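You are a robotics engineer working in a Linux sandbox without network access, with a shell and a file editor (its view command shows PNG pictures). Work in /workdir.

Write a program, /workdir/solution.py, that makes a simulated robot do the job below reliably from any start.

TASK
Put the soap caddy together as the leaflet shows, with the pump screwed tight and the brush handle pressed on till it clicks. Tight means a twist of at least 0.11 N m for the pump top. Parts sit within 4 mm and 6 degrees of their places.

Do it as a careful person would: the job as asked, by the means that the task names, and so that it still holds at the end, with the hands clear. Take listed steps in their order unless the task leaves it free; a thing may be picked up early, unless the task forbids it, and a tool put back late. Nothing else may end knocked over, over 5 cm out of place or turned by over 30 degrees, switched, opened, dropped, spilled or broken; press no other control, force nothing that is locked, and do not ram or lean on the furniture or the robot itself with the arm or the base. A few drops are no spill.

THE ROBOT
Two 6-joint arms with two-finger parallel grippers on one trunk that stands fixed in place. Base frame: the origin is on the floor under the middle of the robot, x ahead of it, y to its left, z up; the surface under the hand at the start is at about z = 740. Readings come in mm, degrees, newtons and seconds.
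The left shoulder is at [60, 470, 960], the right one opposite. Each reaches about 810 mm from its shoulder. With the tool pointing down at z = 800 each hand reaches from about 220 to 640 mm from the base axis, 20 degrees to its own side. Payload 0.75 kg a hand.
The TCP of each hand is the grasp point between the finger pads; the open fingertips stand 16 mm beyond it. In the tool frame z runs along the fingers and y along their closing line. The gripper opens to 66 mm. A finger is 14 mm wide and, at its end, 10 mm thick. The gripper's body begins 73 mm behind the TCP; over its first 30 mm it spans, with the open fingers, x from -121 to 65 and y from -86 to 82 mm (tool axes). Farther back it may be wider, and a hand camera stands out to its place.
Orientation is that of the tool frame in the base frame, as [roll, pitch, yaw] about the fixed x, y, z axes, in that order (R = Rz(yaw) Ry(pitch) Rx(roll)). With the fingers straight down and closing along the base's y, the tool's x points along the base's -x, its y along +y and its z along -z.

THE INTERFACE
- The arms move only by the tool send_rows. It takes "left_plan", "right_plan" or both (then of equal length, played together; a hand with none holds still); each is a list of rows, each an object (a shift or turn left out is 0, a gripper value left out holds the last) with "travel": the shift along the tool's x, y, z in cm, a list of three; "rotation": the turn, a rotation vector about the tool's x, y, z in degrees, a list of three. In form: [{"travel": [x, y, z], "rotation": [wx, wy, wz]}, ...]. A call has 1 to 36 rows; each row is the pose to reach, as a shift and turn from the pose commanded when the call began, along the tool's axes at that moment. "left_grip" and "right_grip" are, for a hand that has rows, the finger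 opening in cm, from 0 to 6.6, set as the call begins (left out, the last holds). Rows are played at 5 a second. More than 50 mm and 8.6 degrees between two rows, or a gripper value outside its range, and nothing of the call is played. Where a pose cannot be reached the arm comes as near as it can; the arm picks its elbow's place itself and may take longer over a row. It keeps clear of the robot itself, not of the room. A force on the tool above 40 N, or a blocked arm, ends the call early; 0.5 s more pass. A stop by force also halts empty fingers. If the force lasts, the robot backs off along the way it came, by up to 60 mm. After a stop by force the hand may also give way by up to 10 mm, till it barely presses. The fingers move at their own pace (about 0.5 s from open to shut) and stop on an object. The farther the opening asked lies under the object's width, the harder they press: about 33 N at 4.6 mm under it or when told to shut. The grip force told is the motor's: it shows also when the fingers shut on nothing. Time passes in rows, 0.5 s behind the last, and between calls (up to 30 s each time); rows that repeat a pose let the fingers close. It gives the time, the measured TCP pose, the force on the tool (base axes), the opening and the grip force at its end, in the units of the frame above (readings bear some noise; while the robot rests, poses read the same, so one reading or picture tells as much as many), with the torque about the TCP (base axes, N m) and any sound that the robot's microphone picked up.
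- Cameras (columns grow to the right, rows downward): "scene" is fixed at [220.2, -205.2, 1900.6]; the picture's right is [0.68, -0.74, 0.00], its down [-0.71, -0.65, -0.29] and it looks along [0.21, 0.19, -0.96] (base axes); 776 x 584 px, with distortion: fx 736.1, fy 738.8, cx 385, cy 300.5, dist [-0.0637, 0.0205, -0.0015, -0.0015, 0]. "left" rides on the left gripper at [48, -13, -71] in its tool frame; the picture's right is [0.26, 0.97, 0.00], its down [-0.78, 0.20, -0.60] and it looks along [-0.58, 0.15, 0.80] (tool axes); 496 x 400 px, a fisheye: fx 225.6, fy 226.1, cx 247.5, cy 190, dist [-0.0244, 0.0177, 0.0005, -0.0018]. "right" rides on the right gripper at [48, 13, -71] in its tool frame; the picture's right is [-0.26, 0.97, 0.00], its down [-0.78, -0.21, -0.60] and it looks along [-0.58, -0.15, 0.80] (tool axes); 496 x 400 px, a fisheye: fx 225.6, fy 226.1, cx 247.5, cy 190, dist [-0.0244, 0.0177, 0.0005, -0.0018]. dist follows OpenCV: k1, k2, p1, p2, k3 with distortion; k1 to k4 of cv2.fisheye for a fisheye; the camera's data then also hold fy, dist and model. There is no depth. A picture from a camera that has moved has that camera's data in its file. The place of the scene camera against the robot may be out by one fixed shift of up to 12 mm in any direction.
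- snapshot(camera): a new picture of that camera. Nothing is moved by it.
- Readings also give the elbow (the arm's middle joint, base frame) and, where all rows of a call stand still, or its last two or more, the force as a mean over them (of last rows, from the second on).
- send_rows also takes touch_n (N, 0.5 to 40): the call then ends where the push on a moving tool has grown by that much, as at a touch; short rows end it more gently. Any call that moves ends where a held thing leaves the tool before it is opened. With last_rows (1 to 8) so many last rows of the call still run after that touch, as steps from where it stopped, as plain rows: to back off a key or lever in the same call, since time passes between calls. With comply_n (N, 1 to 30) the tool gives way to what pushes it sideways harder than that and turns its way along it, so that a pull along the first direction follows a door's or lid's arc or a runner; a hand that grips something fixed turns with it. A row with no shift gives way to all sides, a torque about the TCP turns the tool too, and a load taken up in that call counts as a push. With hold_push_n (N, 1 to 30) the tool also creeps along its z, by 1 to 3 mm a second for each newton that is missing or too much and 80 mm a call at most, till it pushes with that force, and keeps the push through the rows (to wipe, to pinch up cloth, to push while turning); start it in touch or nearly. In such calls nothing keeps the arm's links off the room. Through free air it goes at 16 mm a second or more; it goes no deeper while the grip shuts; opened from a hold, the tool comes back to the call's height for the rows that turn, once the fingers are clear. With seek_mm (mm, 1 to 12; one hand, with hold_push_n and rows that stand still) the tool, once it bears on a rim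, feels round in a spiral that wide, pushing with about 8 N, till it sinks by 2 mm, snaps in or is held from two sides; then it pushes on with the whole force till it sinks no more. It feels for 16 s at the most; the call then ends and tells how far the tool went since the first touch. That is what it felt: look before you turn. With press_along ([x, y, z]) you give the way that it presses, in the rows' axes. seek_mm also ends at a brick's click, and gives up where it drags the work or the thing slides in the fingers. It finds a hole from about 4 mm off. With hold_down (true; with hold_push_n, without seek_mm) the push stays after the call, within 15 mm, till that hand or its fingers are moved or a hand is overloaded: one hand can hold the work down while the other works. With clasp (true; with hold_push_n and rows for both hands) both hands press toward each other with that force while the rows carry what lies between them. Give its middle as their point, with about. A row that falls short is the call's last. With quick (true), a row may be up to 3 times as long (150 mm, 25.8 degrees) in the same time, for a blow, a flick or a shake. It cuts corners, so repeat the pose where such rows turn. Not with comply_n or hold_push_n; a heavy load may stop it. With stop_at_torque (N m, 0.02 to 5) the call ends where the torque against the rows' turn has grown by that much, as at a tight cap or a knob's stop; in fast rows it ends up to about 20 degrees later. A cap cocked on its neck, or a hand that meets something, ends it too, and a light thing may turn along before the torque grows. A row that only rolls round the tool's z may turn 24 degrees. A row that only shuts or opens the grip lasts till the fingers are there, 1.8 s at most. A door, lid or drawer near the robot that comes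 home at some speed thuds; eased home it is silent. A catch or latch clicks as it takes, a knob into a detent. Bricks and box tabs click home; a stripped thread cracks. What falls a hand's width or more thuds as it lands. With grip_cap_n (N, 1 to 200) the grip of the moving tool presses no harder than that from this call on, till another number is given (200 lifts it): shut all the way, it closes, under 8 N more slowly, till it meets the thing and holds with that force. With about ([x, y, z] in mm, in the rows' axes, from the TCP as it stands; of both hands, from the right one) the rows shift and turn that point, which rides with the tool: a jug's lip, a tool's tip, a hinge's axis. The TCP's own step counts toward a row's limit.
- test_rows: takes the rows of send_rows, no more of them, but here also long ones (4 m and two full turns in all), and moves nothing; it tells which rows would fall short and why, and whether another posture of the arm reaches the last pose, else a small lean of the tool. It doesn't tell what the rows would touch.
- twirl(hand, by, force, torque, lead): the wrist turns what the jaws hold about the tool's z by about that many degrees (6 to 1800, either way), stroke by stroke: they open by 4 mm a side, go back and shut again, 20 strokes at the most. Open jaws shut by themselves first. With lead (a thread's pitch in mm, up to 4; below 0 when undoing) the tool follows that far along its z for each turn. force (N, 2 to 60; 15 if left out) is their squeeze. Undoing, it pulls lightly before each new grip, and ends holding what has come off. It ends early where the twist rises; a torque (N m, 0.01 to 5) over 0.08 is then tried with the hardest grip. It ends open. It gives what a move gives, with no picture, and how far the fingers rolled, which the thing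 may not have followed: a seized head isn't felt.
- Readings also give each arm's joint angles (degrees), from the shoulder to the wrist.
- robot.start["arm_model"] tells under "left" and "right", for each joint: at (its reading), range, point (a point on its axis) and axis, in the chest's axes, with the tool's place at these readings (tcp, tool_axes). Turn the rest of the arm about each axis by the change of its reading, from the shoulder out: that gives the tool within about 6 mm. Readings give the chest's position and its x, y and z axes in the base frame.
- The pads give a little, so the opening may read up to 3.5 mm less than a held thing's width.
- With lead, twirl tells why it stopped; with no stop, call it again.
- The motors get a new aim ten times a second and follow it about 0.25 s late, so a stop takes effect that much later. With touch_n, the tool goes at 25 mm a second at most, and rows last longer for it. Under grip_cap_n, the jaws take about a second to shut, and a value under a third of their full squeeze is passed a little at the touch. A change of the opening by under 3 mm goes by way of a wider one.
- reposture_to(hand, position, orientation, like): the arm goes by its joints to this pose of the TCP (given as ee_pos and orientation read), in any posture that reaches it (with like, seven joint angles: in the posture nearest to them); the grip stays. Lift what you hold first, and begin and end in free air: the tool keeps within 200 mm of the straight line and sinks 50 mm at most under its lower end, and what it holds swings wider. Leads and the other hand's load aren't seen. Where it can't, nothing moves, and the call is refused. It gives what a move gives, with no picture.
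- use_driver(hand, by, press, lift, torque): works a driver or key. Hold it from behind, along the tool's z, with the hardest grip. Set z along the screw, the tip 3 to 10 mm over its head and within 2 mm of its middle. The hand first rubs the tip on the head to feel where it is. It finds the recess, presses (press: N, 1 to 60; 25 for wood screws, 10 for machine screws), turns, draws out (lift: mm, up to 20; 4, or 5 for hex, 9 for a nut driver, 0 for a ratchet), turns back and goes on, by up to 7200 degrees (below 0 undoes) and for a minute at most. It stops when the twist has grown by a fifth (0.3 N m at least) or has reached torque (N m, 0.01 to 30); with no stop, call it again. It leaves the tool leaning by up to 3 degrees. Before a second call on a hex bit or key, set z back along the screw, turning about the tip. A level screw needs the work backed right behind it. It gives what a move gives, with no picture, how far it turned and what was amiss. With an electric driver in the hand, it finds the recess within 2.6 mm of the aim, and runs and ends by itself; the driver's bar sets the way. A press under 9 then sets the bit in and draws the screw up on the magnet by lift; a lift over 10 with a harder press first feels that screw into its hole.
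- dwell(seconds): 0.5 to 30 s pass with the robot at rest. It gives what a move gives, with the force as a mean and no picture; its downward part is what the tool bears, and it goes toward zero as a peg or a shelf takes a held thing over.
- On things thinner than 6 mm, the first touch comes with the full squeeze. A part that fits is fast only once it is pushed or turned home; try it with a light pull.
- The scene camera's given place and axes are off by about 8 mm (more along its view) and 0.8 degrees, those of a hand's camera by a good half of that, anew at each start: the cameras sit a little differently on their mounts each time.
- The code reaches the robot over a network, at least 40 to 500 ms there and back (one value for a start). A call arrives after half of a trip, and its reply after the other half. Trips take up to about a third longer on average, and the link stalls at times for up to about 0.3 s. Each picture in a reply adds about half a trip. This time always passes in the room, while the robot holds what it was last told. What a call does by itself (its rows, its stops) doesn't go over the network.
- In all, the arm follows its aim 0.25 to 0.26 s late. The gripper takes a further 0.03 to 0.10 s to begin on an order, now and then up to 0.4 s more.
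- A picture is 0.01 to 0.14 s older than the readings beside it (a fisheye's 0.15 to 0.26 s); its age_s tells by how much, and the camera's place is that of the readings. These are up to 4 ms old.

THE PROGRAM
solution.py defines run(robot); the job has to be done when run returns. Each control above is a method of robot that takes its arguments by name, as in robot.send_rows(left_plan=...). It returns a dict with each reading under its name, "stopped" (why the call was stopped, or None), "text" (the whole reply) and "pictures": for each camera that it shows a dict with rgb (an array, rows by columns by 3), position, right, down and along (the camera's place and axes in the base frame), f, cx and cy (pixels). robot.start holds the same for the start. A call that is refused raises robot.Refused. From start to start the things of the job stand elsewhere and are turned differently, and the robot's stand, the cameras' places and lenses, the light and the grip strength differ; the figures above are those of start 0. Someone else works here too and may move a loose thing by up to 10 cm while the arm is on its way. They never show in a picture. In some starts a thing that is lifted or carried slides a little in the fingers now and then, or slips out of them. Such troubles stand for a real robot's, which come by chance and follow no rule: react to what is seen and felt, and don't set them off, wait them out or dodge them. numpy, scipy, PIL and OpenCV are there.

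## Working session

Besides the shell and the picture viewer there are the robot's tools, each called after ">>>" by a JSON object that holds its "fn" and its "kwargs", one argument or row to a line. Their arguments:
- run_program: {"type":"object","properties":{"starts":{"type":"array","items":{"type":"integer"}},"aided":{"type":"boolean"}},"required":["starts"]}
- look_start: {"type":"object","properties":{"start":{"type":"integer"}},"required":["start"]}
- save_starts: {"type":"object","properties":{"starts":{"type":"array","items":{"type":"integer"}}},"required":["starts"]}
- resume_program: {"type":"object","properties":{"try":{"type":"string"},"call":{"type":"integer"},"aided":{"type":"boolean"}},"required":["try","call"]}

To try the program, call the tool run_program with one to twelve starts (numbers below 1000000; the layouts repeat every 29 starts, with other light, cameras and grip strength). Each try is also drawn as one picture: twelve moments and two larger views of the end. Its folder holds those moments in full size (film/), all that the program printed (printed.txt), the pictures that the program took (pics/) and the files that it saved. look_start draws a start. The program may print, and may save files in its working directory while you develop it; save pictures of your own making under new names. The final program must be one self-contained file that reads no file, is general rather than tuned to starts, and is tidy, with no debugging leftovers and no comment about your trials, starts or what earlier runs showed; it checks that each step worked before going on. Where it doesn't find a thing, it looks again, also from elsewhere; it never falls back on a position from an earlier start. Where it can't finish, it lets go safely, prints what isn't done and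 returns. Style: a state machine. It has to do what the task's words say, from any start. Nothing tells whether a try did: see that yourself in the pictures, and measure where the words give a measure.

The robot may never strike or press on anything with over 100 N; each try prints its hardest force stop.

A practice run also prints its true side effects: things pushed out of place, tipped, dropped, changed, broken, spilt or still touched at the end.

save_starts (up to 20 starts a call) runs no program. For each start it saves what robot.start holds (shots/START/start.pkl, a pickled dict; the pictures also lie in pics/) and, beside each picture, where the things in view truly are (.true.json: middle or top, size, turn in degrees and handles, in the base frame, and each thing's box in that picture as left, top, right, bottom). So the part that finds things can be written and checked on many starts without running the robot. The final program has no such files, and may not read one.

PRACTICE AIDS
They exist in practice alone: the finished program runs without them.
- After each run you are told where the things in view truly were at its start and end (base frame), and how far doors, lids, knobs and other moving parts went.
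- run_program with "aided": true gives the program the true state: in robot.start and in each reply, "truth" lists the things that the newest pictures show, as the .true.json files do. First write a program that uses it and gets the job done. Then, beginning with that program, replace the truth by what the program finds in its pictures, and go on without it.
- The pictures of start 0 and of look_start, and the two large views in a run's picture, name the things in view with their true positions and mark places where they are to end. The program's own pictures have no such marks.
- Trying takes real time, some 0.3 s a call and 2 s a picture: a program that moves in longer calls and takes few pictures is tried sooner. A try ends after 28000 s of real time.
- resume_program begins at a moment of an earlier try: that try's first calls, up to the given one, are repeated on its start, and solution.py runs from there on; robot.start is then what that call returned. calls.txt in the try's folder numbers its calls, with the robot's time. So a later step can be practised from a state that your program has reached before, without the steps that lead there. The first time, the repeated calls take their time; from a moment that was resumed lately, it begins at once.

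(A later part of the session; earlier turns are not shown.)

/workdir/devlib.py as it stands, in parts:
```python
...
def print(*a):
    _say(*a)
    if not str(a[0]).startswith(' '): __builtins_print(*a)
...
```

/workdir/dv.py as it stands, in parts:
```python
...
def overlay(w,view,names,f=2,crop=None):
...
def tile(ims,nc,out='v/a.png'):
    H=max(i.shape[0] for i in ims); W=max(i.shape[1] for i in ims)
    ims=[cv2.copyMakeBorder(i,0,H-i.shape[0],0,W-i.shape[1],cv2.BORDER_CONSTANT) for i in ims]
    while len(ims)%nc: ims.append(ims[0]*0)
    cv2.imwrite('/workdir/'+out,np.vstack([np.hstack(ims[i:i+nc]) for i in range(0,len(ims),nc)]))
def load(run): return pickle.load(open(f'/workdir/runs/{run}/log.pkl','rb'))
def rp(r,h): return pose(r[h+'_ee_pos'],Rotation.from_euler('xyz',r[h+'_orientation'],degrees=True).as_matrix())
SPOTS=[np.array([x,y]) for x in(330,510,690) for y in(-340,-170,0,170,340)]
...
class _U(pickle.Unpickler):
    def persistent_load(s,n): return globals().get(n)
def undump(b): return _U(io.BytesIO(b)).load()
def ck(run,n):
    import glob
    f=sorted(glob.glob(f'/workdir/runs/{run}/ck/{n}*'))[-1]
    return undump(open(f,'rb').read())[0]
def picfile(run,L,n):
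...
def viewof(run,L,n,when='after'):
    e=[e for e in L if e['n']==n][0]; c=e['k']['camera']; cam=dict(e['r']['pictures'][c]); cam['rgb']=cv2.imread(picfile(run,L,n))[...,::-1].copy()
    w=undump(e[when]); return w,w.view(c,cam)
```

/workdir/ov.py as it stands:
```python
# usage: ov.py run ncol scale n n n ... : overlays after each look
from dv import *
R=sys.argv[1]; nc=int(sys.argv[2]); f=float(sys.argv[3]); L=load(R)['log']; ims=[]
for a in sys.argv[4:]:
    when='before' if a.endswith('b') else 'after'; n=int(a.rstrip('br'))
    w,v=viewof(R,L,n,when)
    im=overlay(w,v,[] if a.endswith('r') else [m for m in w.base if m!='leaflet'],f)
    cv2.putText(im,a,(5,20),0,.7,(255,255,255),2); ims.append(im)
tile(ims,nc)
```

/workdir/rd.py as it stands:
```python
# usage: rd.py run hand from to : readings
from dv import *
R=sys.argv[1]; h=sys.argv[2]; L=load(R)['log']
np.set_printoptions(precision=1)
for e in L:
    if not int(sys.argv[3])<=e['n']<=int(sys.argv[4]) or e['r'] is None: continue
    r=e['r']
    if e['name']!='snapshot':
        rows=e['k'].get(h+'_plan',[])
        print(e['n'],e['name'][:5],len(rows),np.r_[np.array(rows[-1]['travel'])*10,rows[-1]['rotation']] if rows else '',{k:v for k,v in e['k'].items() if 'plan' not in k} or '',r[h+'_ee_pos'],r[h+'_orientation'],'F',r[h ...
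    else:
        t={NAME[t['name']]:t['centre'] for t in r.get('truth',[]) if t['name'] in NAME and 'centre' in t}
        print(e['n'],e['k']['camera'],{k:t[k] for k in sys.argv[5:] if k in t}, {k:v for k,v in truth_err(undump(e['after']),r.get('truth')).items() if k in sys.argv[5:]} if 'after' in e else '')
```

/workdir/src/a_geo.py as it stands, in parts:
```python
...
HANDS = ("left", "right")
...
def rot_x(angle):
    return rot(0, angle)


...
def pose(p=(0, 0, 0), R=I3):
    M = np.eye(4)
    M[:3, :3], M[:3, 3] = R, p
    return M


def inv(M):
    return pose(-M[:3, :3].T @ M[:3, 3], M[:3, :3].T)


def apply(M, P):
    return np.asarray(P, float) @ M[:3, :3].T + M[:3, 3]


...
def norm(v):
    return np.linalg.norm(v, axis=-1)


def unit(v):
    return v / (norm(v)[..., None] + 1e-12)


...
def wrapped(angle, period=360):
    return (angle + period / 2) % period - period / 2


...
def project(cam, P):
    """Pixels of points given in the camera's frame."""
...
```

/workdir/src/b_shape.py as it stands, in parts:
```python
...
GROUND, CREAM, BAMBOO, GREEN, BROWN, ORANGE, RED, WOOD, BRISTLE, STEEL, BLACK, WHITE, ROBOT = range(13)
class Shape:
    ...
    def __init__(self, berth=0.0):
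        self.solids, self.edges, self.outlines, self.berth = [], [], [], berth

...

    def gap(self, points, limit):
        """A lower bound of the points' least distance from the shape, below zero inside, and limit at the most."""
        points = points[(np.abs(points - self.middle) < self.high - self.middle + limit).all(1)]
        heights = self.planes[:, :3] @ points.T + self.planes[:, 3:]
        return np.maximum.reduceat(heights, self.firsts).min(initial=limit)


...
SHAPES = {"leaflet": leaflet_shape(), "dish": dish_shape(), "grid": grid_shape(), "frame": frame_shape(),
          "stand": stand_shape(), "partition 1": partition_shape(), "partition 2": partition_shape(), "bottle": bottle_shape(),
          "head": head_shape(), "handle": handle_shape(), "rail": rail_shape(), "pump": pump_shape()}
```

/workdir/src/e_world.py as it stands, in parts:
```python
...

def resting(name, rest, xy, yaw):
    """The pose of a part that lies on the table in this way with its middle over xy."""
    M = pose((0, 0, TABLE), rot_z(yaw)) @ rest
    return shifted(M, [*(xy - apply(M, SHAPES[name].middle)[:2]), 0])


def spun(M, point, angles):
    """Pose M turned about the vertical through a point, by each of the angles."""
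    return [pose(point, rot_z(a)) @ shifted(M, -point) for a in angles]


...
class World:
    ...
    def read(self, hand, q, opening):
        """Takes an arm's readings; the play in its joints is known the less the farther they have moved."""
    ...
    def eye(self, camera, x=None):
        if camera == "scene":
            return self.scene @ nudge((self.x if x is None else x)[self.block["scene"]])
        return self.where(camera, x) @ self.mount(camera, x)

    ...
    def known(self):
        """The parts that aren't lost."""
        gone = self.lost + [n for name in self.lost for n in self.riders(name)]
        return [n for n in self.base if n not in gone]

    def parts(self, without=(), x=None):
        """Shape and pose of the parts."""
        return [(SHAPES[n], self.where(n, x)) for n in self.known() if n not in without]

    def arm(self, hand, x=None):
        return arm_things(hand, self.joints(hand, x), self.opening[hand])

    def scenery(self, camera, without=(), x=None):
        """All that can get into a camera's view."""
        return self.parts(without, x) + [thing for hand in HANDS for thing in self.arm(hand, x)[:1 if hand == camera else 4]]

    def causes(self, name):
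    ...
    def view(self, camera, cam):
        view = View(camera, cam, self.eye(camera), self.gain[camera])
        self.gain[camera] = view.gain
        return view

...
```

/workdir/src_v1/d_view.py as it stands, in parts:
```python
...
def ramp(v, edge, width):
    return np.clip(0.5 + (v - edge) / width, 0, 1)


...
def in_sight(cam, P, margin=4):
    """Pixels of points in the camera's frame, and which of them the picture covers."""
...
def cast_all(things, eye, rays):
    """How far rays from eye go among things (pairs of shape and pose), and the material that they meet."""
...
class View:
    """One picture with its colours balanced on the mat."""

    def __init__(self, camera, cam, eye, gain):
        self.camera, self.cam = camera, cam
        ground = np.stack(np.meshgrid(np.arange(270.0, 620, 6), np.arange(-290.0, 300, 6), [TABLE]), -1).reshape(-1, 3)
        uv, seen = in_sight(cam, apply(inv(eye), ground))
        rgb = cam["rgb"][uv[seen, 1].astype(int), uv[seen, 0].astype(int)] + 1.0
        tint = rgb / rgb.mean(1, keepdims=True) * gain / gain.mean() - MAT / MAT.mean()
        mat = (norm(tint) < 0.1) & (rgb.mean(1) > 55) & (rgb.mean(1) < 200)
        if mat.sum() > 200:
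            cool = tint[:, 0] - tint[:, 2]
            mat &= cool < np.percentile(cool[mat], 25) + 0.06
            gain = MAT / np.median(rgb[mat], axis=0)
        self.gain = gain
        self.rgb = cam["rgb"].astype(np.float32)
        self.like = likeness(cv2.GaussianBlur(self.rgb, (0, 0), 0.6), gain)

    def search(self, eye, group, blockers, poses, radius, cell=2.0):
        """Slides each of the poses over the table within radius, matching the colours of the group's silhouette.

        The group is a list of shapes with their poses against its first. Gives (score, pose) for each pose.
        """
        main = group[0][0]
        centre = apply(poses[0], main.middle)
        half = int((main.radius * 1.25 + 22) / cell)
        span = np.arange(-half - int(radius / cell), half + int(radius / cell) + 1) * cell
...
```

```bash
cd /workdir && python - <<'E'
p='src/d_view.py'; s=open(p).read()
s=s.replace('''    def __init__(self, camera, cam, eye, gain):
        self.camera, self.cam = camera, cam
''','''    def __init__(self, camera, cam, eye, arms, gain):
        self.camera, self.cam, self.eye, self.arms = camera, cam, eye, arms
''')
s=s.replace('''    def search(self, eye, group, blockers''','''    def discount(self, earlier, things):
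        """Rules out the pixels that look as they did in an earlier picture of a fixed camera, but for where things lay then."""
        now, then = (cv2.GaussianBlur(view.rgb * view.gain.astype(np.float32), (0, 0), 1) for view in (self, earlier))
        same = ramp(-norm(now - then) / (then.max(2) + 30), -0.12, 0.08)
        covered = np.zeros(same.shape, np.uint8)
        for shape, M in things:
            cv2.fillConvexPoly(covered, cv2.convexHull(project(self.cam, apply(inv(self.eye) @ M, shape.corners)).astype(np.int32)), 1)
        self.like *= (1 - same * (1 - cv2.dilate(covered, np.ones((9, 9)))))[..., None]

    def evidence(self, points, materials, things):
        """How much the picture speaks for (1) or against (-1) each of a part's materials at each point, and which points it shows."""
        P = apply(inv(self.eye), points)
        uv, seen = in_sight(self.cam, P, 1)
        col, row = np.rint(uv[seen]).astype(int).T
        first, which = np.unique(row // 2 * 1000 + col // 2, return_index=True, return_inverse=True)[1:]
        far, what = (a[which] for a in cast_all(things + self.arms, self.eye[:3, 3], unit(points[seen][first] - self.eye[:3, 3])))
        like = self.like[..., materials][row, col]
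        taken = self.like[row, col, what] * (what != ROBOT)
        votes = np.zeros((len(points), len(materials)), np.float32)
        votes[seen] = np.maximum(like, 0.7 * like.max(1, keepdims=True)) * (2 - taken[:, None]) - 1
        seen[seen] = far > norm(P[seen]) - 2
        return votes * seen[:, None], seen

    def search(self, eye, group, blockers''')
open(p,'w').write(s)

p='src/e_world.py'; s=open(p).read()
s=s.replace('''        return self.parts(without, x) + [thing for hand in HANDS for thing in self.arm(hand, x)[:1 if hand == camera else 4]]
''','''        return self.parts(without, x) + self.arms_in_view(camera, x)

    def arms_in_view(self, camera, x=None):
        return [thing for hand in HANDS for thing in self.arm(hand, x)[:1 if hand == camera else 4]]
''')
s=s.replace("View(camera, cam, self.eye(camera), self.gain[camera])","View(camera, cam, self.eye(camera), self.arms_in_view(camera), self.gain[camera])")
s+='''
    def hunt(self, views, name, low, high, cell):
        """The likeliest poses of a lost part, in any attitude, within a box: where the pictures agree on its colours."""
        skin = SHAPES[name].skin
        materials, kind = np.unique(skin[:, 3].astype(int), return_inverse=True)
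        grid = np.stack(np.meshgrid(*(np.arange(a, b, cell) for a, b in zip(low, high)), indexing="ij"), -1)
        votes, seen = zip(*(view.evidence(grid.reshape(-1, 3), materials, self.parts()) for view in views))
        field = ((sum(votes) - 0.2) / (sum(seen)[:, None] + 0.5)).astype(np.float32).reshape(*grid.shape[:3], -1)
        field = np.pad(field, [(1, 1)] * 3 + [(0, 0)], constant_values=-1)
        soft = gaussian_filter(np.maximum(field, 0), [4 / cell] * 3 + [0], mode="constant") + 0.1 * field

        def score(field, middles, turns):
            cells = (middles[:, None] + (skin[:, :3] - SHAPES[name].middle) @ turns.transpose(0, 2, 1) - low) / cell + 1.5
            return field[(*np.moveaxis(np.clip(cells.astype(int), 0, np.array(field.shape[:3]) - 1), -1, 0), kind)].mean(1)

        count, random = 3000, self.random
        level = np.array([1, 1, 1] if name in PLACED else [0, 0, 1])
        weight = np.maximum(soft[1:-1, 1:-1, 1:-1].max(3).ravel(), 0).astype(float) ** 2 + 1e-12
        angles = random.uniform(0, 360, (count, 3))
        angles[::2, :2] = np.round(angles[::2, :2] / 90) * 90
        turns = Rotation.from_euler("xyz", angles * level, degrees=True).as_matrix()
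        on_skin = skin[random.integers(len(skin), size=count), :3] - SHAPES[name].middle
        middles = grid.reshape(-1, 3)[random.choice(len(weight), count, p=weight / weight.sum())] - np.einsum("nij,nj->ni", turns, on_skin)
        for step, size in enumerate(np.geomspace(14, 1.0, 9)):
            stage = soft if step < 6 else field
            scores = score(stage, middles, turns)
            keep = np.argsort(-scores)[:max(60, count >> step)]
            middles, turns, scores = middles[keep], turns[keep], scores[keep]
            for _ in range(5 + 5 * step):
                shift, turn = random.normal(0, size, (2, len(keep), 3)) * random.uniform(0, 1, (2, len(keep), 1))
                turned = Rotation.from_rotvec(turn * level * 1.3 / SHAPES[name].radius).as_matrix() @ turns
                tried = score(stage, middles + shift, turned)
                better = tried > scores
                middles[better], turns[better], scores[better] = (middles + shift)[better], turned[better], tried[better]
        found = []
        for k in np.argsort(-scores):
            M = upright(name, pose(middles[k] - turns[k] @ SHAPES[name].middle, turns[k]))
            if len(found) < 5 and all(unlike(name, M, N) > 6 for _, N in found):
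                found.append((scores[k], M))
        return found
'''
s=s.replace('''def spun(M''','''def upright(name, M):
    """The same pose, but the right way up if the part is alike at both ends."""
    middle = SHAPES[name].middle
    return M @ pose(middle, rot_x(180)) @ pose(-middle) if M[2, 2] < 0 and name in REVERSIBLE else M


def unlike(name, A, B):
    """How far the surface of a part at one pose strays from that at another."""
    a, b = apply(A, SHAPES[name].skin[::4, :3]), apply(B, SHAPES[name].points)
    return max(-SHAPES[name].gap(p[None], 50) * -1 for p in apply(inv(B), a))


def spun(M''')
s=s.replace('''def resting(''','''REVERSIBLE = ("grid", "frame", "partition 1", "partition 2")
PLACED = (*REVERSIBLE, "bottle", "pump", "head", "handle", "rail")


def resting(''')
s=s.replace('''    a, b = apply(A, SHAPES[name].skin[::4, :3]), apply(B, SHAPES[name].points)
    return max(-SHAPES[name].gap(p[None], 50) * -1 for p in apply(inv(B), a))''','''    return SHAPES[name].distances(apply(inv(B) @ A, SHAPES[name].skin[:, :3])).max()''')
open(p,'w').write(s)

p='src/b_shape.py'; s=open(p).read()
s=s.replace('''    def gap(self, points, limit):
        """A lower bound of the points' least distance from the shape, below zero inside, and limit at the most."""
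        points = points[(np.abs(points - self.middle) < self.high - self.middle + limit).all(1)]
        heights = self.planes[:, :3] @ points.T + self.planes[:, 3:]
        return np.maximum.reduceat(heights, self.firsts).min(initial=limit)
''','''    def distances(self, points):
        """A lower bound of each point's distance from the shape, below zero inside."""
        return np.maximum.reduceat(self.planes[:, :3] @ points.T + self.planes[:, 3:], self.firsts).min(0)

    def gap(self, points, limit):
        """The least of those distances, and limit at the most."""
        return self.distances(points[(np.abs(points - self.middle) < self.high - self.middle + limit).all(1)]).min(initial=limit)
''')
open(p,'w').write(s)
E
cat > t.py <<'E'
from dv import *
L=load('028_start3')['log']
for e in L:
    if 55<=e['n']<=90:
        r=e['r']; print(e['n'],e['name'],e['k'].get('camera',''),r['stopped'],r['left_gripper_width'],[k for k in r if k not in L[0]['r']],r['time_s'])
print(L[60]['r']['text'])
E
python t.py; grep -v "arrive " runs/028_start3/trace.txt | sed -n '/^49 /,/^89 /p' | cut -c1-200 | head -40
```

```text
55 send_rows  None 65.9 [] 160.2
56 send_rows  None 65.9 [] 162.2
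57 send_rows  None 57.5 ['left_mean force', 'right_mean force'] 163.7
58 send_rows  None 57.1 [] 166.1
49 choose grid t=145 real=209
49 approach frame t=145 real=210 left cost 1.4 z [ 0.  0. -1.] at [ 0.   0.  46.5] to dish
   look 51 left 0.9s frame 0.91/3 rail 0.96/0 stand 0.80/0 dish 0.81/1 bottle 0.93/1
   look 53 left 1.1s frame 0.94/1 rail 0.97/1 stand 0.85/0 bottle 0.92/1 dish 0.73/1
53 grip frame t=154 real=220
  at grip [-0.4 -0.5 -0.3 -0.2  0.1 -0.1] tip 770.1130568997058 [ 1.  -0.6  1.6]
  width 57.5 of 57.8 [-0.2 -0.9  1.2 -0.   0.1 -0.1] 32.9
57 lift frame t=164 real=226
   look 59 left 2.2s frame 0.22/18 rail 0.96/1 bottle 0.94/1 stand 0.75/0
  slid [  0.2   0.    1.2   0.1  -0.  179.9]
59 carry frame t=166 real=232
carry frame the left arm stopped: stopped in row 14 (left hand): the held thing left the tool; the commanded pose is now the measured one
61 recover frame t=177 real=242
   was at [396.9  58.7 801.6]
truth [([422.0, 78.0, 803.0], [200.0, 58.0, 60.0], 89.0)]
66 choose frame t=185 real=252
66 approach frame t=185 real=253 left cost 1.4 z [ 0.  0. -1.] at [ 0.   0.  46.5] to dish
   look 68 left 1.4s frame 0.50/74 dish 0.65/1 grid 0.49/6 bottle 0.59/1 stand 0.83/0 head 0.68/0
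approach frame the frame isn't where it was
68 recover frame t=193 real=262
   was at [424.4  78.5 740. ]
truth [([422.0, 78.0, 803.0], [200.0, 58.0, 60.0], 89.0)]
73 choose frame t=203 real=275
73 approach frame t=203 real=276 left cost 1.4 z [ 0.  0. -1.] at [ 0.   0.  46.5] to dish
   look 75 left 1.4s frame 0.45/60 dish 0.67/0 grid 0.51/5 bottle 0.63/4 stand 0.83/1 head 0.59/0
approach frame the frame isn't where it was
75 recover frame t=210 real=285
   was at [424.5  78.2 740. ]
truth [([422.0, 78.0, 803.0], [200.0, 58.0, 60.0], 89.0)]
80 choose frame t=220 real=297
80 approach frame t=220 real=299 left cost 1.4 z [ 0.  0. -1.] at [ 0.   0.  46.5] to dish
   look 82 left 1.3s frame 0.44/93 dish 0.63/1 grid 0.46/5 bottle 0.65/2 stand 0.79/1 head 0.57/0
approach frame the frame isn't where it was
82 recover frame t=227 real=307
   was at [424.6  77.9 740. ]
truth [([422.0, 78.0, 803.0], [200.0, 58.0, 60.0], 89.0)]
87 choose frame t=236 real=318
87 approach frame t=236 real=320 left cost 1.4 z [ 0.  0. -1.] at [ 0.   0.  46.5] to dish
   look 89 left 1.3s frame 0.42/67 dish 0.58/0 grid 0.70/1 bottle 0.72/5 stand 0.77/4 head 0.60/0
approach frame the frame isn't where it wasTraceback (most recent call last):
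  File "/workdir/t.py", line 5, in <module>
    r=e['r']; print(e['n'],e['name'],e['k'].get('camera',''),r['stopped'],r['left_gripper_width'],[k for k in r if k not in L[0]['r']],r['time_s'])
                                                                          ~^^^^^^^^^^^^^^^^^^^^^^
KeyError: 'left_gripper_width'
```

```bash
cd /workdir && export OMP_NUM_THREADS=1 OPENBLAS_NUM_THREADS=1 && python - <<'E'
import re
s=open('dv.py').read()
s=s.replace("def undump(b): return _U(io.BytesIO(b)).load()","def undump(b):\n    o=_U(io.BytesIO(b)).load()\n    for w in (o,getattr(o[0],'world',None) if isinstance(o,tuple) else None):\n        if isinstance(w,World) and not hasattr(w,'lost'): w.lost=[]\n    return o")
s=s.replace("def rp(r,h)","Plan=Leg\ndef rp(r,h)")
open('dv.py','w').write(s)
E
python ov.py 028_start3 2 1.5 53 59 68 75; python rd.py 028_start3 left 56 62 frame | cut -c1-330
```

```text
56 send_ 7 [-3.1 -2.5 34.2  0.1 -0.1  0.2]  [546.0, 288.3, 785.7] [177.9, -1.8, 94.4] F [1.0, -0.6, 1.6] q [-21.5  44.6  74.6   2.9  59.7  62.7] 65.9  
57 send_ 1 [0. 0. 0. 0. 0. 0.] {'left_grip': 0.0} [545.5, 288.4, 784.2] [178.1, -1.8, 94.3] F [1.0, -0.5, 6.4] q [-21.5  44.8  74.6   2.8  59.7  62.9] 57.5  
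58 send_ 6 [ -0.5   8.3 -54.7  -2.2  -0.7  -0.3]  [545.5, 288.6, 820.6] [178.0, -1.8, 94.4] F [0.1, 0.0, -3.3] q [-21.4  41.2  73.7   2.8  64.1  63. ] 57.1  
59 left {'frame': [546.0, 291.0, 778.0]} {'frame': array([-4.5, -0.4, 27.8])}
60 send_ 0   [547.1, 288.1, 823.7] [177.7, -1.7, 94.4] F [0.2, -0.1, -0.9] q [-21.4  41.1  73.3   2.8  64.3  63. ] 57.1  
61 send_ 17 [-226.9 -182.1   -1.2    1.1   -0.4    9.4]  [399.6, 55.0, 846.4] [177.4, -1.7, 86.1] F [1.3, -0.7, -1.0] q [-51.8  43.2  64.6   3.2  71.7  41.1] 0.0 stopped in row 14 (left hand): the held thing left the tool; the commanded pose is now the measured one 
62 send_ 1 [0. 0. 0. 0. 0. 0.] {'left_grip': 6.6} [398.9, 55.8, 846.6] [177.6, -1.9, 86.0] F [-0.3, 1.1, -0.8] q [-51.8  43.2  64.6   3.2  72.   41.2] 65.9  
```

View /workdir/v/a.png

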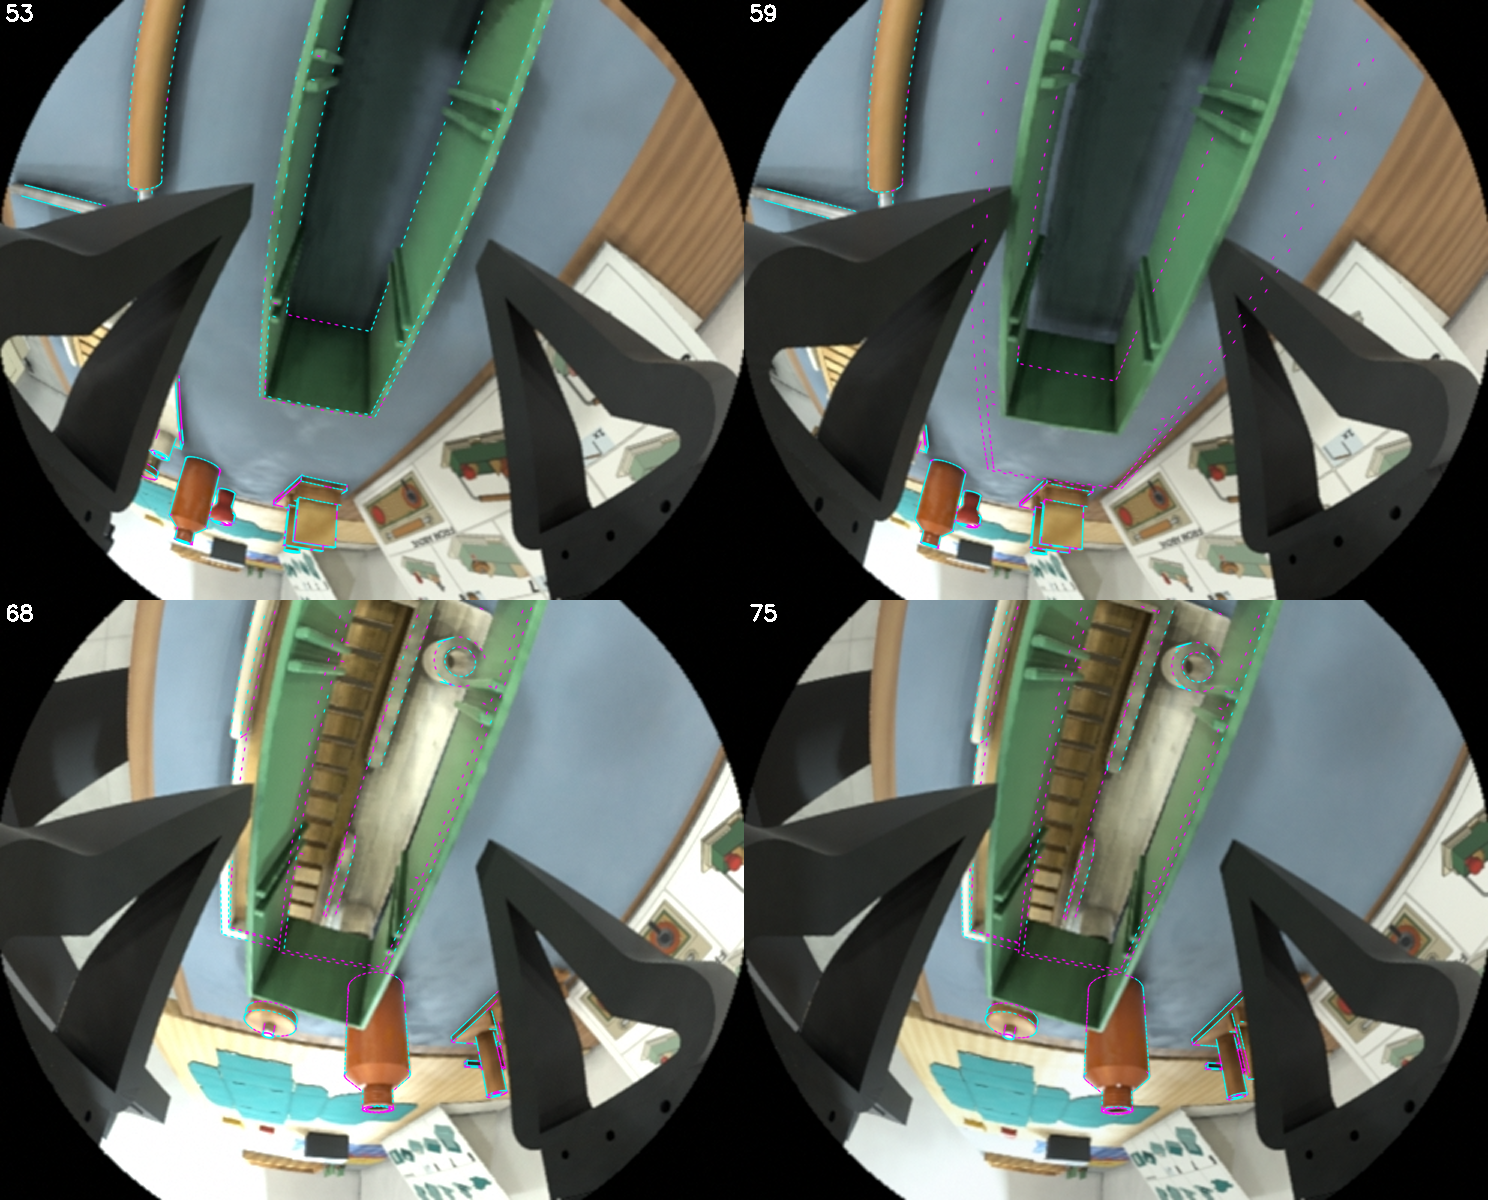

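```bash
cd /workdir && cat > st.py <<'E'
# usage: st.py runs... : share of the moved part and of its holder per state
import sys,re,collections
HOLD={'grid':'dish','frame':'dish','p1':'frame','p2':'frame','bottle':'frame','pump':'bottle','head':'frame','handle':'head','rail':'dish'}
D=collections.defaultdict(list)
for r in sys.argv[1:]:
    st=None
    for l in open(r+'/trace.txt'):
        l=l.replace('partition ','p'); w=l.split()
        if not w: continue
        if w[0].isdigit(): st,n,k=w[1],w[2],0
        elif w[0]=='look' and n in HOLD:
            d=dict(re.findall(r'(\w+) (\d\.\d\d|-)',' '.join(w[4:]))); k+=1
            f=lambda x:d.get(x,'-').replace('0.','')
            D[n,st,k].append(f(n)+('/'+f(HOLD[n]) if st in('insert','check') else ''))
for k in sorted(D,key=lambda k:(list(HOLD).index(k[0]),k[1],k[2])):
    if k[2]<=6: print(*k,' '.join(D[k]))
E
python st.py runs/0{18,20,24,27}_start8 runs/028_start{9,12,7}
```

```text
grid approach 1 1.00 1.00 1.00 1.00 1.00
grid approach 2 1.00 1.00 1.00 1.00 1.00
grid check 1 70/96 60/95 1.00/62 72/95 63/98
grid check 2 98/78 68/75 80/73 42/75 75/72
grid insert 1 86/96 91/93 99/62 91/98 89/95
grid insert 2 92/75 87/85 75/74 75/70 89/61
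grid insert 3 80/94 83/94 1.00/61 91/94 85/94
grid insert 4 96/73 76/85 79/73 74/80 86/61
grid insert 5 53/93 57/90 55/79 81/93
grid insert 6 92/77 71/78 50/74 86/62
grid lift 1 97 98 99 98 95
grid watch 1 98
frame approach 1 96 93 95 96
frame approach 2 96 91 96 94
frame check 1 86/98 80/95 85/98 83/96
frame check 2 96/78 76/77 83/89 63/86
frame insert 1 82/90 77/89 71/56 81/73
frame insert 2 96/77 73/73 83/88 91/84
frame insert 3 74/19 71/27 69/19 76/73
frame insert 4 96/77 79/73 83/80 91/82
frame insert 5 78/- 78/- 75/- 77/-
frame insert 6 98/76 78/77 86/90 87/85
frame lift 1 95 89 94 90
frame watch 1 -
p1 approach 1 90 72 96 72
p1 approach 2 90 73 96 75
p1 check 1 90/91 93/83 91/86
p1 check 2 88/68 90/84 92/79
p1 insert 1 95/96 86/78 82/89 89/72
p1 insert 2 98/67 92/87 95/88 87/78
p1 insert 3 85/92 84/79 84/83
p1 insert 4 90/69 88/86 97/83
p1 insert 5 86/92 74/77 81/88
p1 insert 6 87/67 85/87 91/78
p1 lift 1 98 85 88 46
p1 watch 1 -
p2 approach 1 79 72 88
p2 approach 2 78 77 86
p2 check 1 93/93 91/82 90/88
p2 check 2 92/69 91/83 71/73
p2 insert 1 91/86 84/76 87/77
p2 insert 2 91/70 87/86 96/70
p2 insert 3 94/89 83/78 84/73
p2 insert 4 90/69 82/88 93/70
p2 insert 5 94/92 80/79 47/92
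p2 insert 6 84/68 87/88 82/71
p2 lift 1 40 89 85
p2 watch 1 -
bottle approach 1 75 66 93
bottle approach 2 72 60 93
bottle check 1 61/81 68/73 81/75
bottle check 2 87/74 62/72 67/71
bottle insert 1 65/89 67/84 85/81
bottle insert 2 92/78 81/78 92/73
bottle insert 3 60/90 63/88 82/76
bottle insert 4 91/75 64/76 92/73
bottle insert 5 64/81 66/80 75/84
bottle insert 6 74/72 60/57 -/76
bottle lift 1 60 54 87
bottle watch 1 88
pump approach 1 94 78 77 87
pump approach 2 93 77 78 82
pump check 1 53/74 64/- 83/68 80/76
pump check 2 57/67 60/63 48/40 72/51
pump face 1 66
pump insert 1 70/- 81/- 66/90 71/-
pump insert 2 65/80 77/65 63/58 70/67
pump insert 3 75/64 77/- 68/80 73/82
pump insert 4 70/75 73/66 38/56 70/60
pump insert 5 65/53 61/56 64/61
pump insert 6 64/73 53/46 66/58
pump lift 1 91 79 78 81
pump stroke 1 79 81 81 74 83 81 80
pump wind 1 75
head approach 1 91
head approach 2 89
head check 1 48/72
head check 2 -/83
head insert 1 81/74
head insert 2 69/91
head insert 3 75/72
head insert 4 72/86
head insert 5 17/70
head insert 6 -/81
head lift 1 80
handle approach 1 1.00
handle approach 2 1.00
handle check 1 64/10
handle check 2 60/15
handle insert 1 74/34
handle insert 2 57/21
handle insert 3 62/25
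handle insert 4 48/18
handle insert 5 51/14
handle insert 6 51/17
handle lift 1 88
rail approach 1 96 96
rail approach 2 95 95
rail check 1 63/29
rail check 2 96/72
rail insert 1 55/30
rail insert 2 95/71
rail insert 3 54/27
rail insert 4 92/70
rail insert 5 52/24
rail insert 6 91/70
rail lift 1 81
```

```bash
cd /workdir && export OMP_NUM_THREADS=1 OPENBLAS_NUM_THREADS=1 && grep -n "look.* p2 0.4\|look.* p1 0.4\|look.* bottle 0.5\|look.* head 0.[1-4]\|look.* dish 0.[1-3]" runs/0{18,20,24,27}_start8/trace.txt runs/028_start{9,12,7}/trace.txt | cut -c1-170 | head -50
```

```text
runs/018_start8/trace.txt:22:   look 30 left 0.4s grid 0.97/0 frame 0.93/0 bottle 0.56/5
runs/018_start8/trace.txt:62:   look 62 left 0.6s frame 0.74/0 dish 0.19/1 grid 0.56/3
runs/018_start8/trace.txt:124:   look 114 right 0.4s p2 0.40/1 stand 0.52/5
runs/020_start8/trace.txt:28:   look 194 right 0.9s pump 0.65/0 bottle 0.53/1 p1 0.80/3 frame 0.79/4
runs/024_start8/trace.txt:2:   look 209 left 1.4s pump 0.75/2 frame 0.75/5 dish 0.88/1 rail 1.00/0 p1 0.91/6 p2 0.95/0 bottle 0.53/1
runs/024_start8/trace.txt:58:   look 304 right 0.6s frame 0.70/1 head 0.17/1 p2 0.71/1 dish 0.97/0 stand 0.97/1
runs/024_start8/trace.txt:63:   look 309 right 1.2s frame 0.72/2 head 0.48/4 stand 0.92/1 dish 0.97/0 p2 0.87/0 handle 0.97/6
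runs/024_start8/trace.txt:79:   look 324 left 1.5s handle 0.74/0 head 0.34/0 frame 0.74/1 dish 0.91/4 p2 0.78/6 stand 0.92/2 p1 0.86/1
runs/024_start8/trace.txt:80:   look 325 right 1.4s handle 0.57/0 head 0.21/1 frame 0.71/2 dish 0.66/3 pump 0.90/1 rail 0.85/5
runs/024_start8/trace.txt:83:   look 327 left 1.4s handle 0.62/0 head 0.25/1 frame 0.70/3 dish 0.92/3 p2 0.82/1 stand 0.91/0 p1 0.86/1
runs/024_start8/trace.txt:84:   look 328 right 1.5s handle 0.48/0 head 0.18/1 frame 0.69/2 dish 0.68/1 pump 0.91/0 rail 0.89/1
runs/024_start8/trace.txt:90:   look 332 left 1.3s handle 0.51/0 head 0.14/0 frame 0.70/1 p2 0.77/1 dish 0.84/4 stand 0.94/1
runs/024_start8/trace.txt:91:   look 333 right 1.6s handle 0.51/1 head 0.17/0 frame 0.74/2 dish 0.65/3 pump 0.91/2 rail 0.88/1
runs/024_start8/trace.txt:95:   look 337 left 1.4s handle 0.64/1 head 0.10/1 frame 0.70/2 dish 0.95/1 stand 0.90/1 p2 0.85/1 p1 0.86/1
runs/024_start8/trace.txt:96:   look 338 right 1.6s handle 0.60/0 head 0.15/1 frame 0.70/1 dish 0.71/1 pump 0.91/1 rail 0.90/0
runs/027_start8/trace.txt:14:   look 352 left 1.1s rail 0.55/6 dish 0.30/1 frame 0.69/2 handle 0.66/8
runs/027_start8/trace.txt:18:   look 355 left 1.1s rail 0.54/4 dish 0.27/1 frame 0.69/1 handle 0.72/3
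runs/027_start8/trace.txt:26:   look 361 left 0.9s rail 0.52/4 dish 0.24/2 frame 0.75/1 grid 0.42/0
runs/027_start8/trace.txt:31:   look 366 left 1.0s dish 0.29/1 rail 0.63/1 frame 0.76/0
runs/028_start9/trace.txt:8:   look 16 right 1.3s dish 0.90/0 frame 0.88/1 grid 0.99/2 pump 0.71/8 rail 0.97/3 head 0.93/1 stand 0.94/2 bottle 0.56/1
runs/028_start9/trace.txt:20:   look 28 left 1.6s grid 0.98/1 stand 0.86/0 bottle 0.92/1 dish 0.39/3 pump 0.61/0 handle 0.94/0 p2 0.95/0 p1 0.98/0
runs/028_start9/trace.txt:68:   look 66 left 0.8s frame 0.71/0 dish 0.27/0 grid 0.45/2
runs/028_start9/trace.txt:168:   look 150 right 0.4s bottle 0.54/1 dish 0.85/2 stand 0.91/6 rail 0.79/3
runs/028_start9/trace.txt:204:   look 180 right 0.3s pump 0.79/2 stand 0.70/0 head 0.36/0
runs/028_start9/trace.txt:238:   look 207 left 0.9s pump 0.63/2 bottle 0.58/0 frame 0.68/1 dish 0.90/0 rail 0.98/0
runs/028_start9/trace.txt:242:   look 210 left 1.2s pump 0.38/2 bottle 0.56/0 frame 0.66/1 dish 0.90/0 rail 0.98/0
runs/028_start9/trace.txt:251:   look 217 right 0.7s pump 0.61/0 bottle 0.56/2 p1 0.69/2 frame 0.42/5
runs/028_start12/trace.txt:94:   look 89 left 0.9s frame 0.69/1 dish 0.19/0 grid 0.45/1 bottle 0.80/1
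runs/028_start12/trace.txt:180:   look 160 right 0.7s frame 0.92/1 p2 0.47/0 dish 0.54/3 p1 0.92/3 bottle 0.69/0 pump 0.87/1
runs/028_start12/trace.txt:250:   look 219 left 0.9s pump 0.66/2 bottle 0.58/0 dish 0.87/0 frame 0.82/0 stand 0.64/0
runs/028_start12/trace.txt:256:   look 223 right 0.8s pump 0.73/1 bottle 0.50/3 p1 0.87/0 frame 0.85/11
runs/028_start12/trace.txt:257:   look 224 left 0.7s pump 0.68/1 bottle 0.58/0 dish 0.85/0 frame 0.81/3 stand 0.67/0
runs/028_start12/trace.txt:262:   look 229 left 0.8s pump 0.72/1 bottle 0.51/1 dish 0.87/0 frame 0.81/2 stand 0.64/0
runs/028_start7/trace.txt:102:   look 94 right 0.6s p1 0.46/24 stand 0.43/6 p2 0.34/7
```

```bash
cd /workdir && export OMP_NUM_THREADS=1 OPENBLAS_NUM_THREADS=1 && cat > ov2.py <<'E'
# usage: ov2.py ncol scale run:n ... 
from dv import *
nc=int(sys.argv[1]); f=float(sys.argv[2]); ims=[]; LL={}
for a in sys.argv[3:]:
    R,b=a.split(':'); L=LL.setdefault(R,None) or load(R)['log']; LL[R]=L
    w,v=viewof(R,L,int(b.rstrip('br')),'before' if b.endswith('b') else 'after')
    im=overlay(w,v,[] if b.endswith('r') else [m for m in w.known() if m!='leaflet'],f)
    cv2.putText(im,a,(5,20),0,.6,(255,255,255),2); ims.append(im)
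tile(ims,nc)
E
python ov2.py 3 1.3 018_start8:62 018_start8:114 024_start8:309 024_start8:324 024_start8:325 027_start8:352 028_start9:150 028_start9:210 028_start7:94
```

```text
(no output)
```

View /workdir/v/a.png

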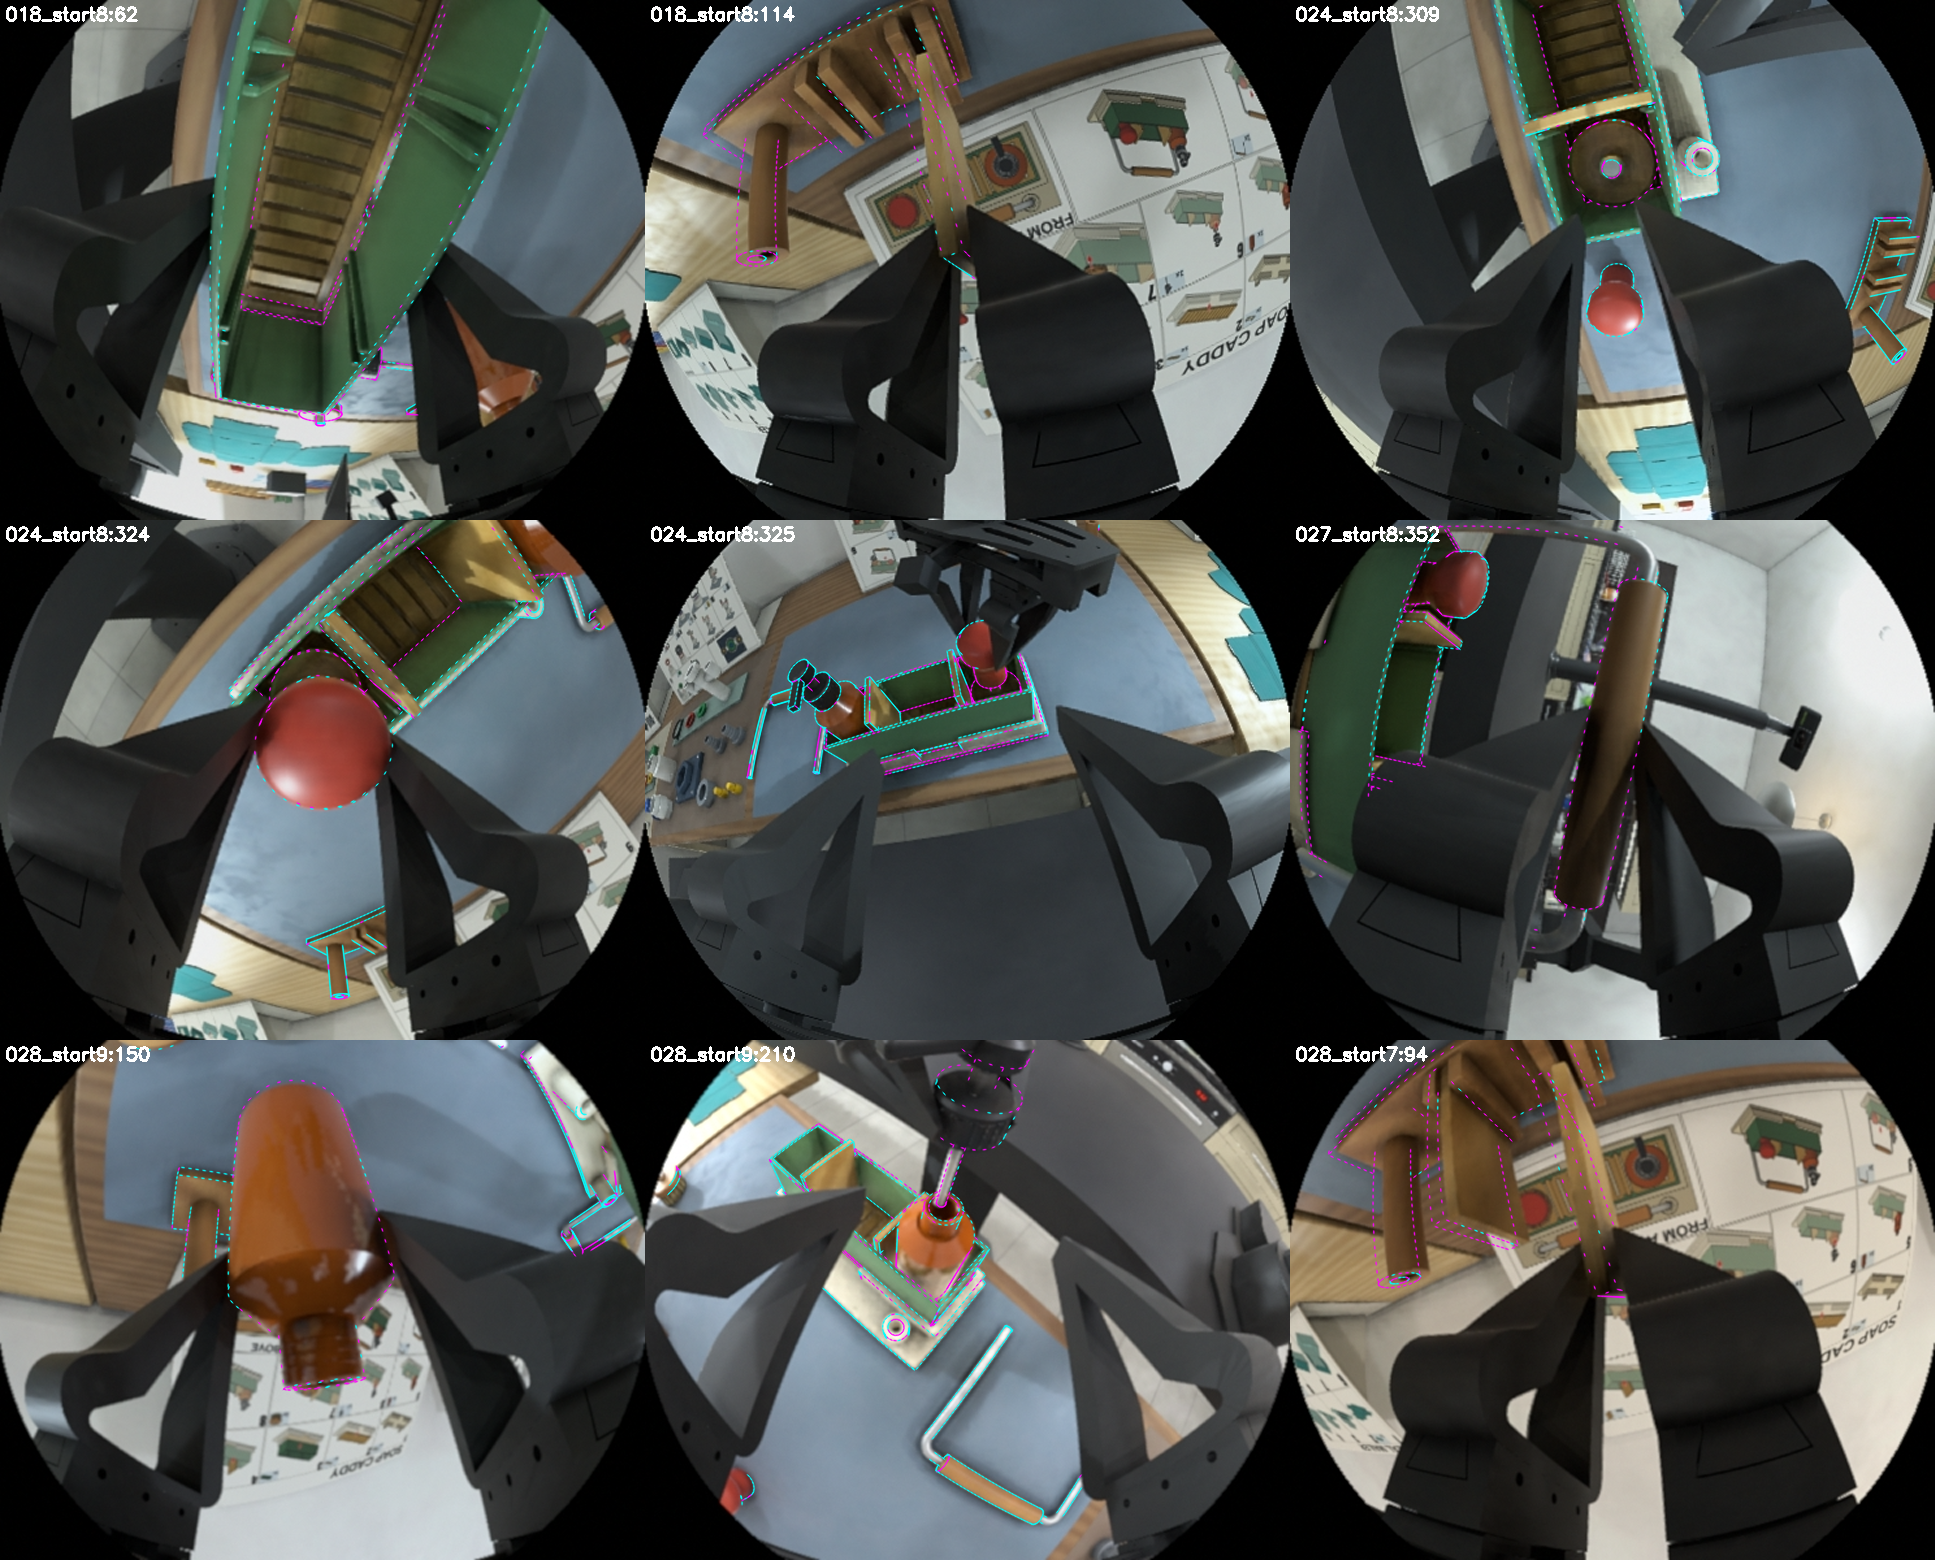

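```bash
cd /workdir && export OMP_NUM_THREADS=1 OPENBLAS_NUM_THREADS=1 && cat > cs2.py <<'E'
from dv import *
import glob
def unproject(cam,uv):
    if cam['model']=='fisheye':
        K=np.array([[cam['f'],0,cam['cx']],[0,cam['fy'],cam['cy']],[0,0,1.]]); xy=(uv-[cam['cx'],cam['cy']])/[cam['f'],cam['fy']]; td=norm(xy); t=td.copy(); k=cam['dist']
        for _ in range(8): t=td/(1+t**2*(k[0]+t**2*(k[1]+t**2*(k[2]+t**2*k[3]))))
        return np.c_[unit(xy)*np.sin(t)[:,None],np.cos(t)]
    K=np.array([[cam['f'],0,cam['cx']],[0,cam['fy'],cam['cy']],[0,0,1.]])
    return unit(np.c_[cv2.undistortPoints(uv[:,None].astype(float),K,np.array(cam['dist']))[:,0],np.ones(len(uv))])
if __name__=='__main__':
  out=[]
  for R in sys.argv[1:]:
    L=load(R)['log']
    for e in [e for e in L if 'after' in e][3::2]:
        w,v=viewof(R,L,e['n']); H,W=v.rgb.shape[:2]
        g=np.stack(np.meshgrid(np.arange(0,W,3),np.arange(0,H,3)),-1); uv=g.reshape(-1,2)
        rays=unproject(v.cam,uv); eye=w.eye(v.camera)
        far,what=cast_all(w.scenery(v.camera,['leaflet']),eye[:3,3],rays@eye[:3,:3].T)
        hit=eye[:3,3]+(rays@eye[:3,:3].T)*((740-eye[2,3])/(rays@eye[:3,:3].T)[:,2])[:,None]
        what[(what==0)&~((hit[:,0]>330)&(hit[:,0]<560)&(abs(hit[:,1])<220)&((rays@eye[:3,:3].T)[:,2]<0))]=99
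        what[~in_sight(v.cam,rays)[1]]=99
        m=what.reshape(g.shape[:2]).astype(np.uint8); k=np.ones((3,3)); ok=(cv2.erode(m,k)==cv2.dilate(m,k))&(m<99)
        raw=cv2.GaussianBlur(v.rgb,(0,0),.6)[::3,::3]
        for mat in np.unique(m[ok]):
            p=raw[ok&(m==mat)]; p=p[np.random.default_rng(0).permutation(len(p))[:150]]
            out.append(np.c_[p,np.tile(v.gain,(len(p),1)),np.full(len(p),mat)])
  pickle.dump(np.vstack(out),open('cpix2.pkl','wb'))
E
time python cs2.py 018_start8 020_start8 024_start8 027_start8 028_start9 028_start12 028_start7 && cat > t.py <<'E'
from dv import *
import matplotlib; matplotlib.use('Agg'); import matplotlib.pyplot as plt
D=pickle.load(open('cpix2.pkl','rb')); N='GROUND CREAM BAMBOO GREEN BROWN ORANGE RED WOOD BRISTLE STEEL BLACK WHITE ROBOT'.split()
f,ax=plt.subplots(4,8,figsize=(22,12))
for m in range(13):
    d=D[D[:,6]==m]
    if not len(d): continue
    rgb=(d[:,:3]*d[:,3:6]).astype(np.float32); h,s,v=cv2.cvtColor(rgb[None],cv2.COLOR_RGB2HSV)[0].T
    a,b=ax[m//8*2,m%8],ax[m//8*2+1,m%8]; c=np.clip(rgb/255,0,1)**.7
    a.scatter(wrapped(h-90)+90,v/127,s=2,c=c); a.set_title(N[m]); a.set_ylim(0,2.3); a.set_xlim(-20,150 if m==3 else 70 if m in(2,4,5,6,7,8) else 270); b.scatter(s,v/127,s=2,c=c); b.set_ylim(0,2.3); b.set_xlim(0,1); a.grid(); b.grid()
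plt.tight_layout(); plt.savefig('v/a.png',dpi=80)
E
python t.py
```

```text
real	0m44.391s
user	0m39.455s
sys	0m0.753s
Traceback (most recent call last):
  File "/workdir/t.py", line 2, in <module>
    import matplotlib; matplotlib.use('Agg'); import matplotlib.pyplot as plt
    ^^^^^^^^^^^^^^^^^
ModuleNotFoundError: No module named 'matplotlib'
```

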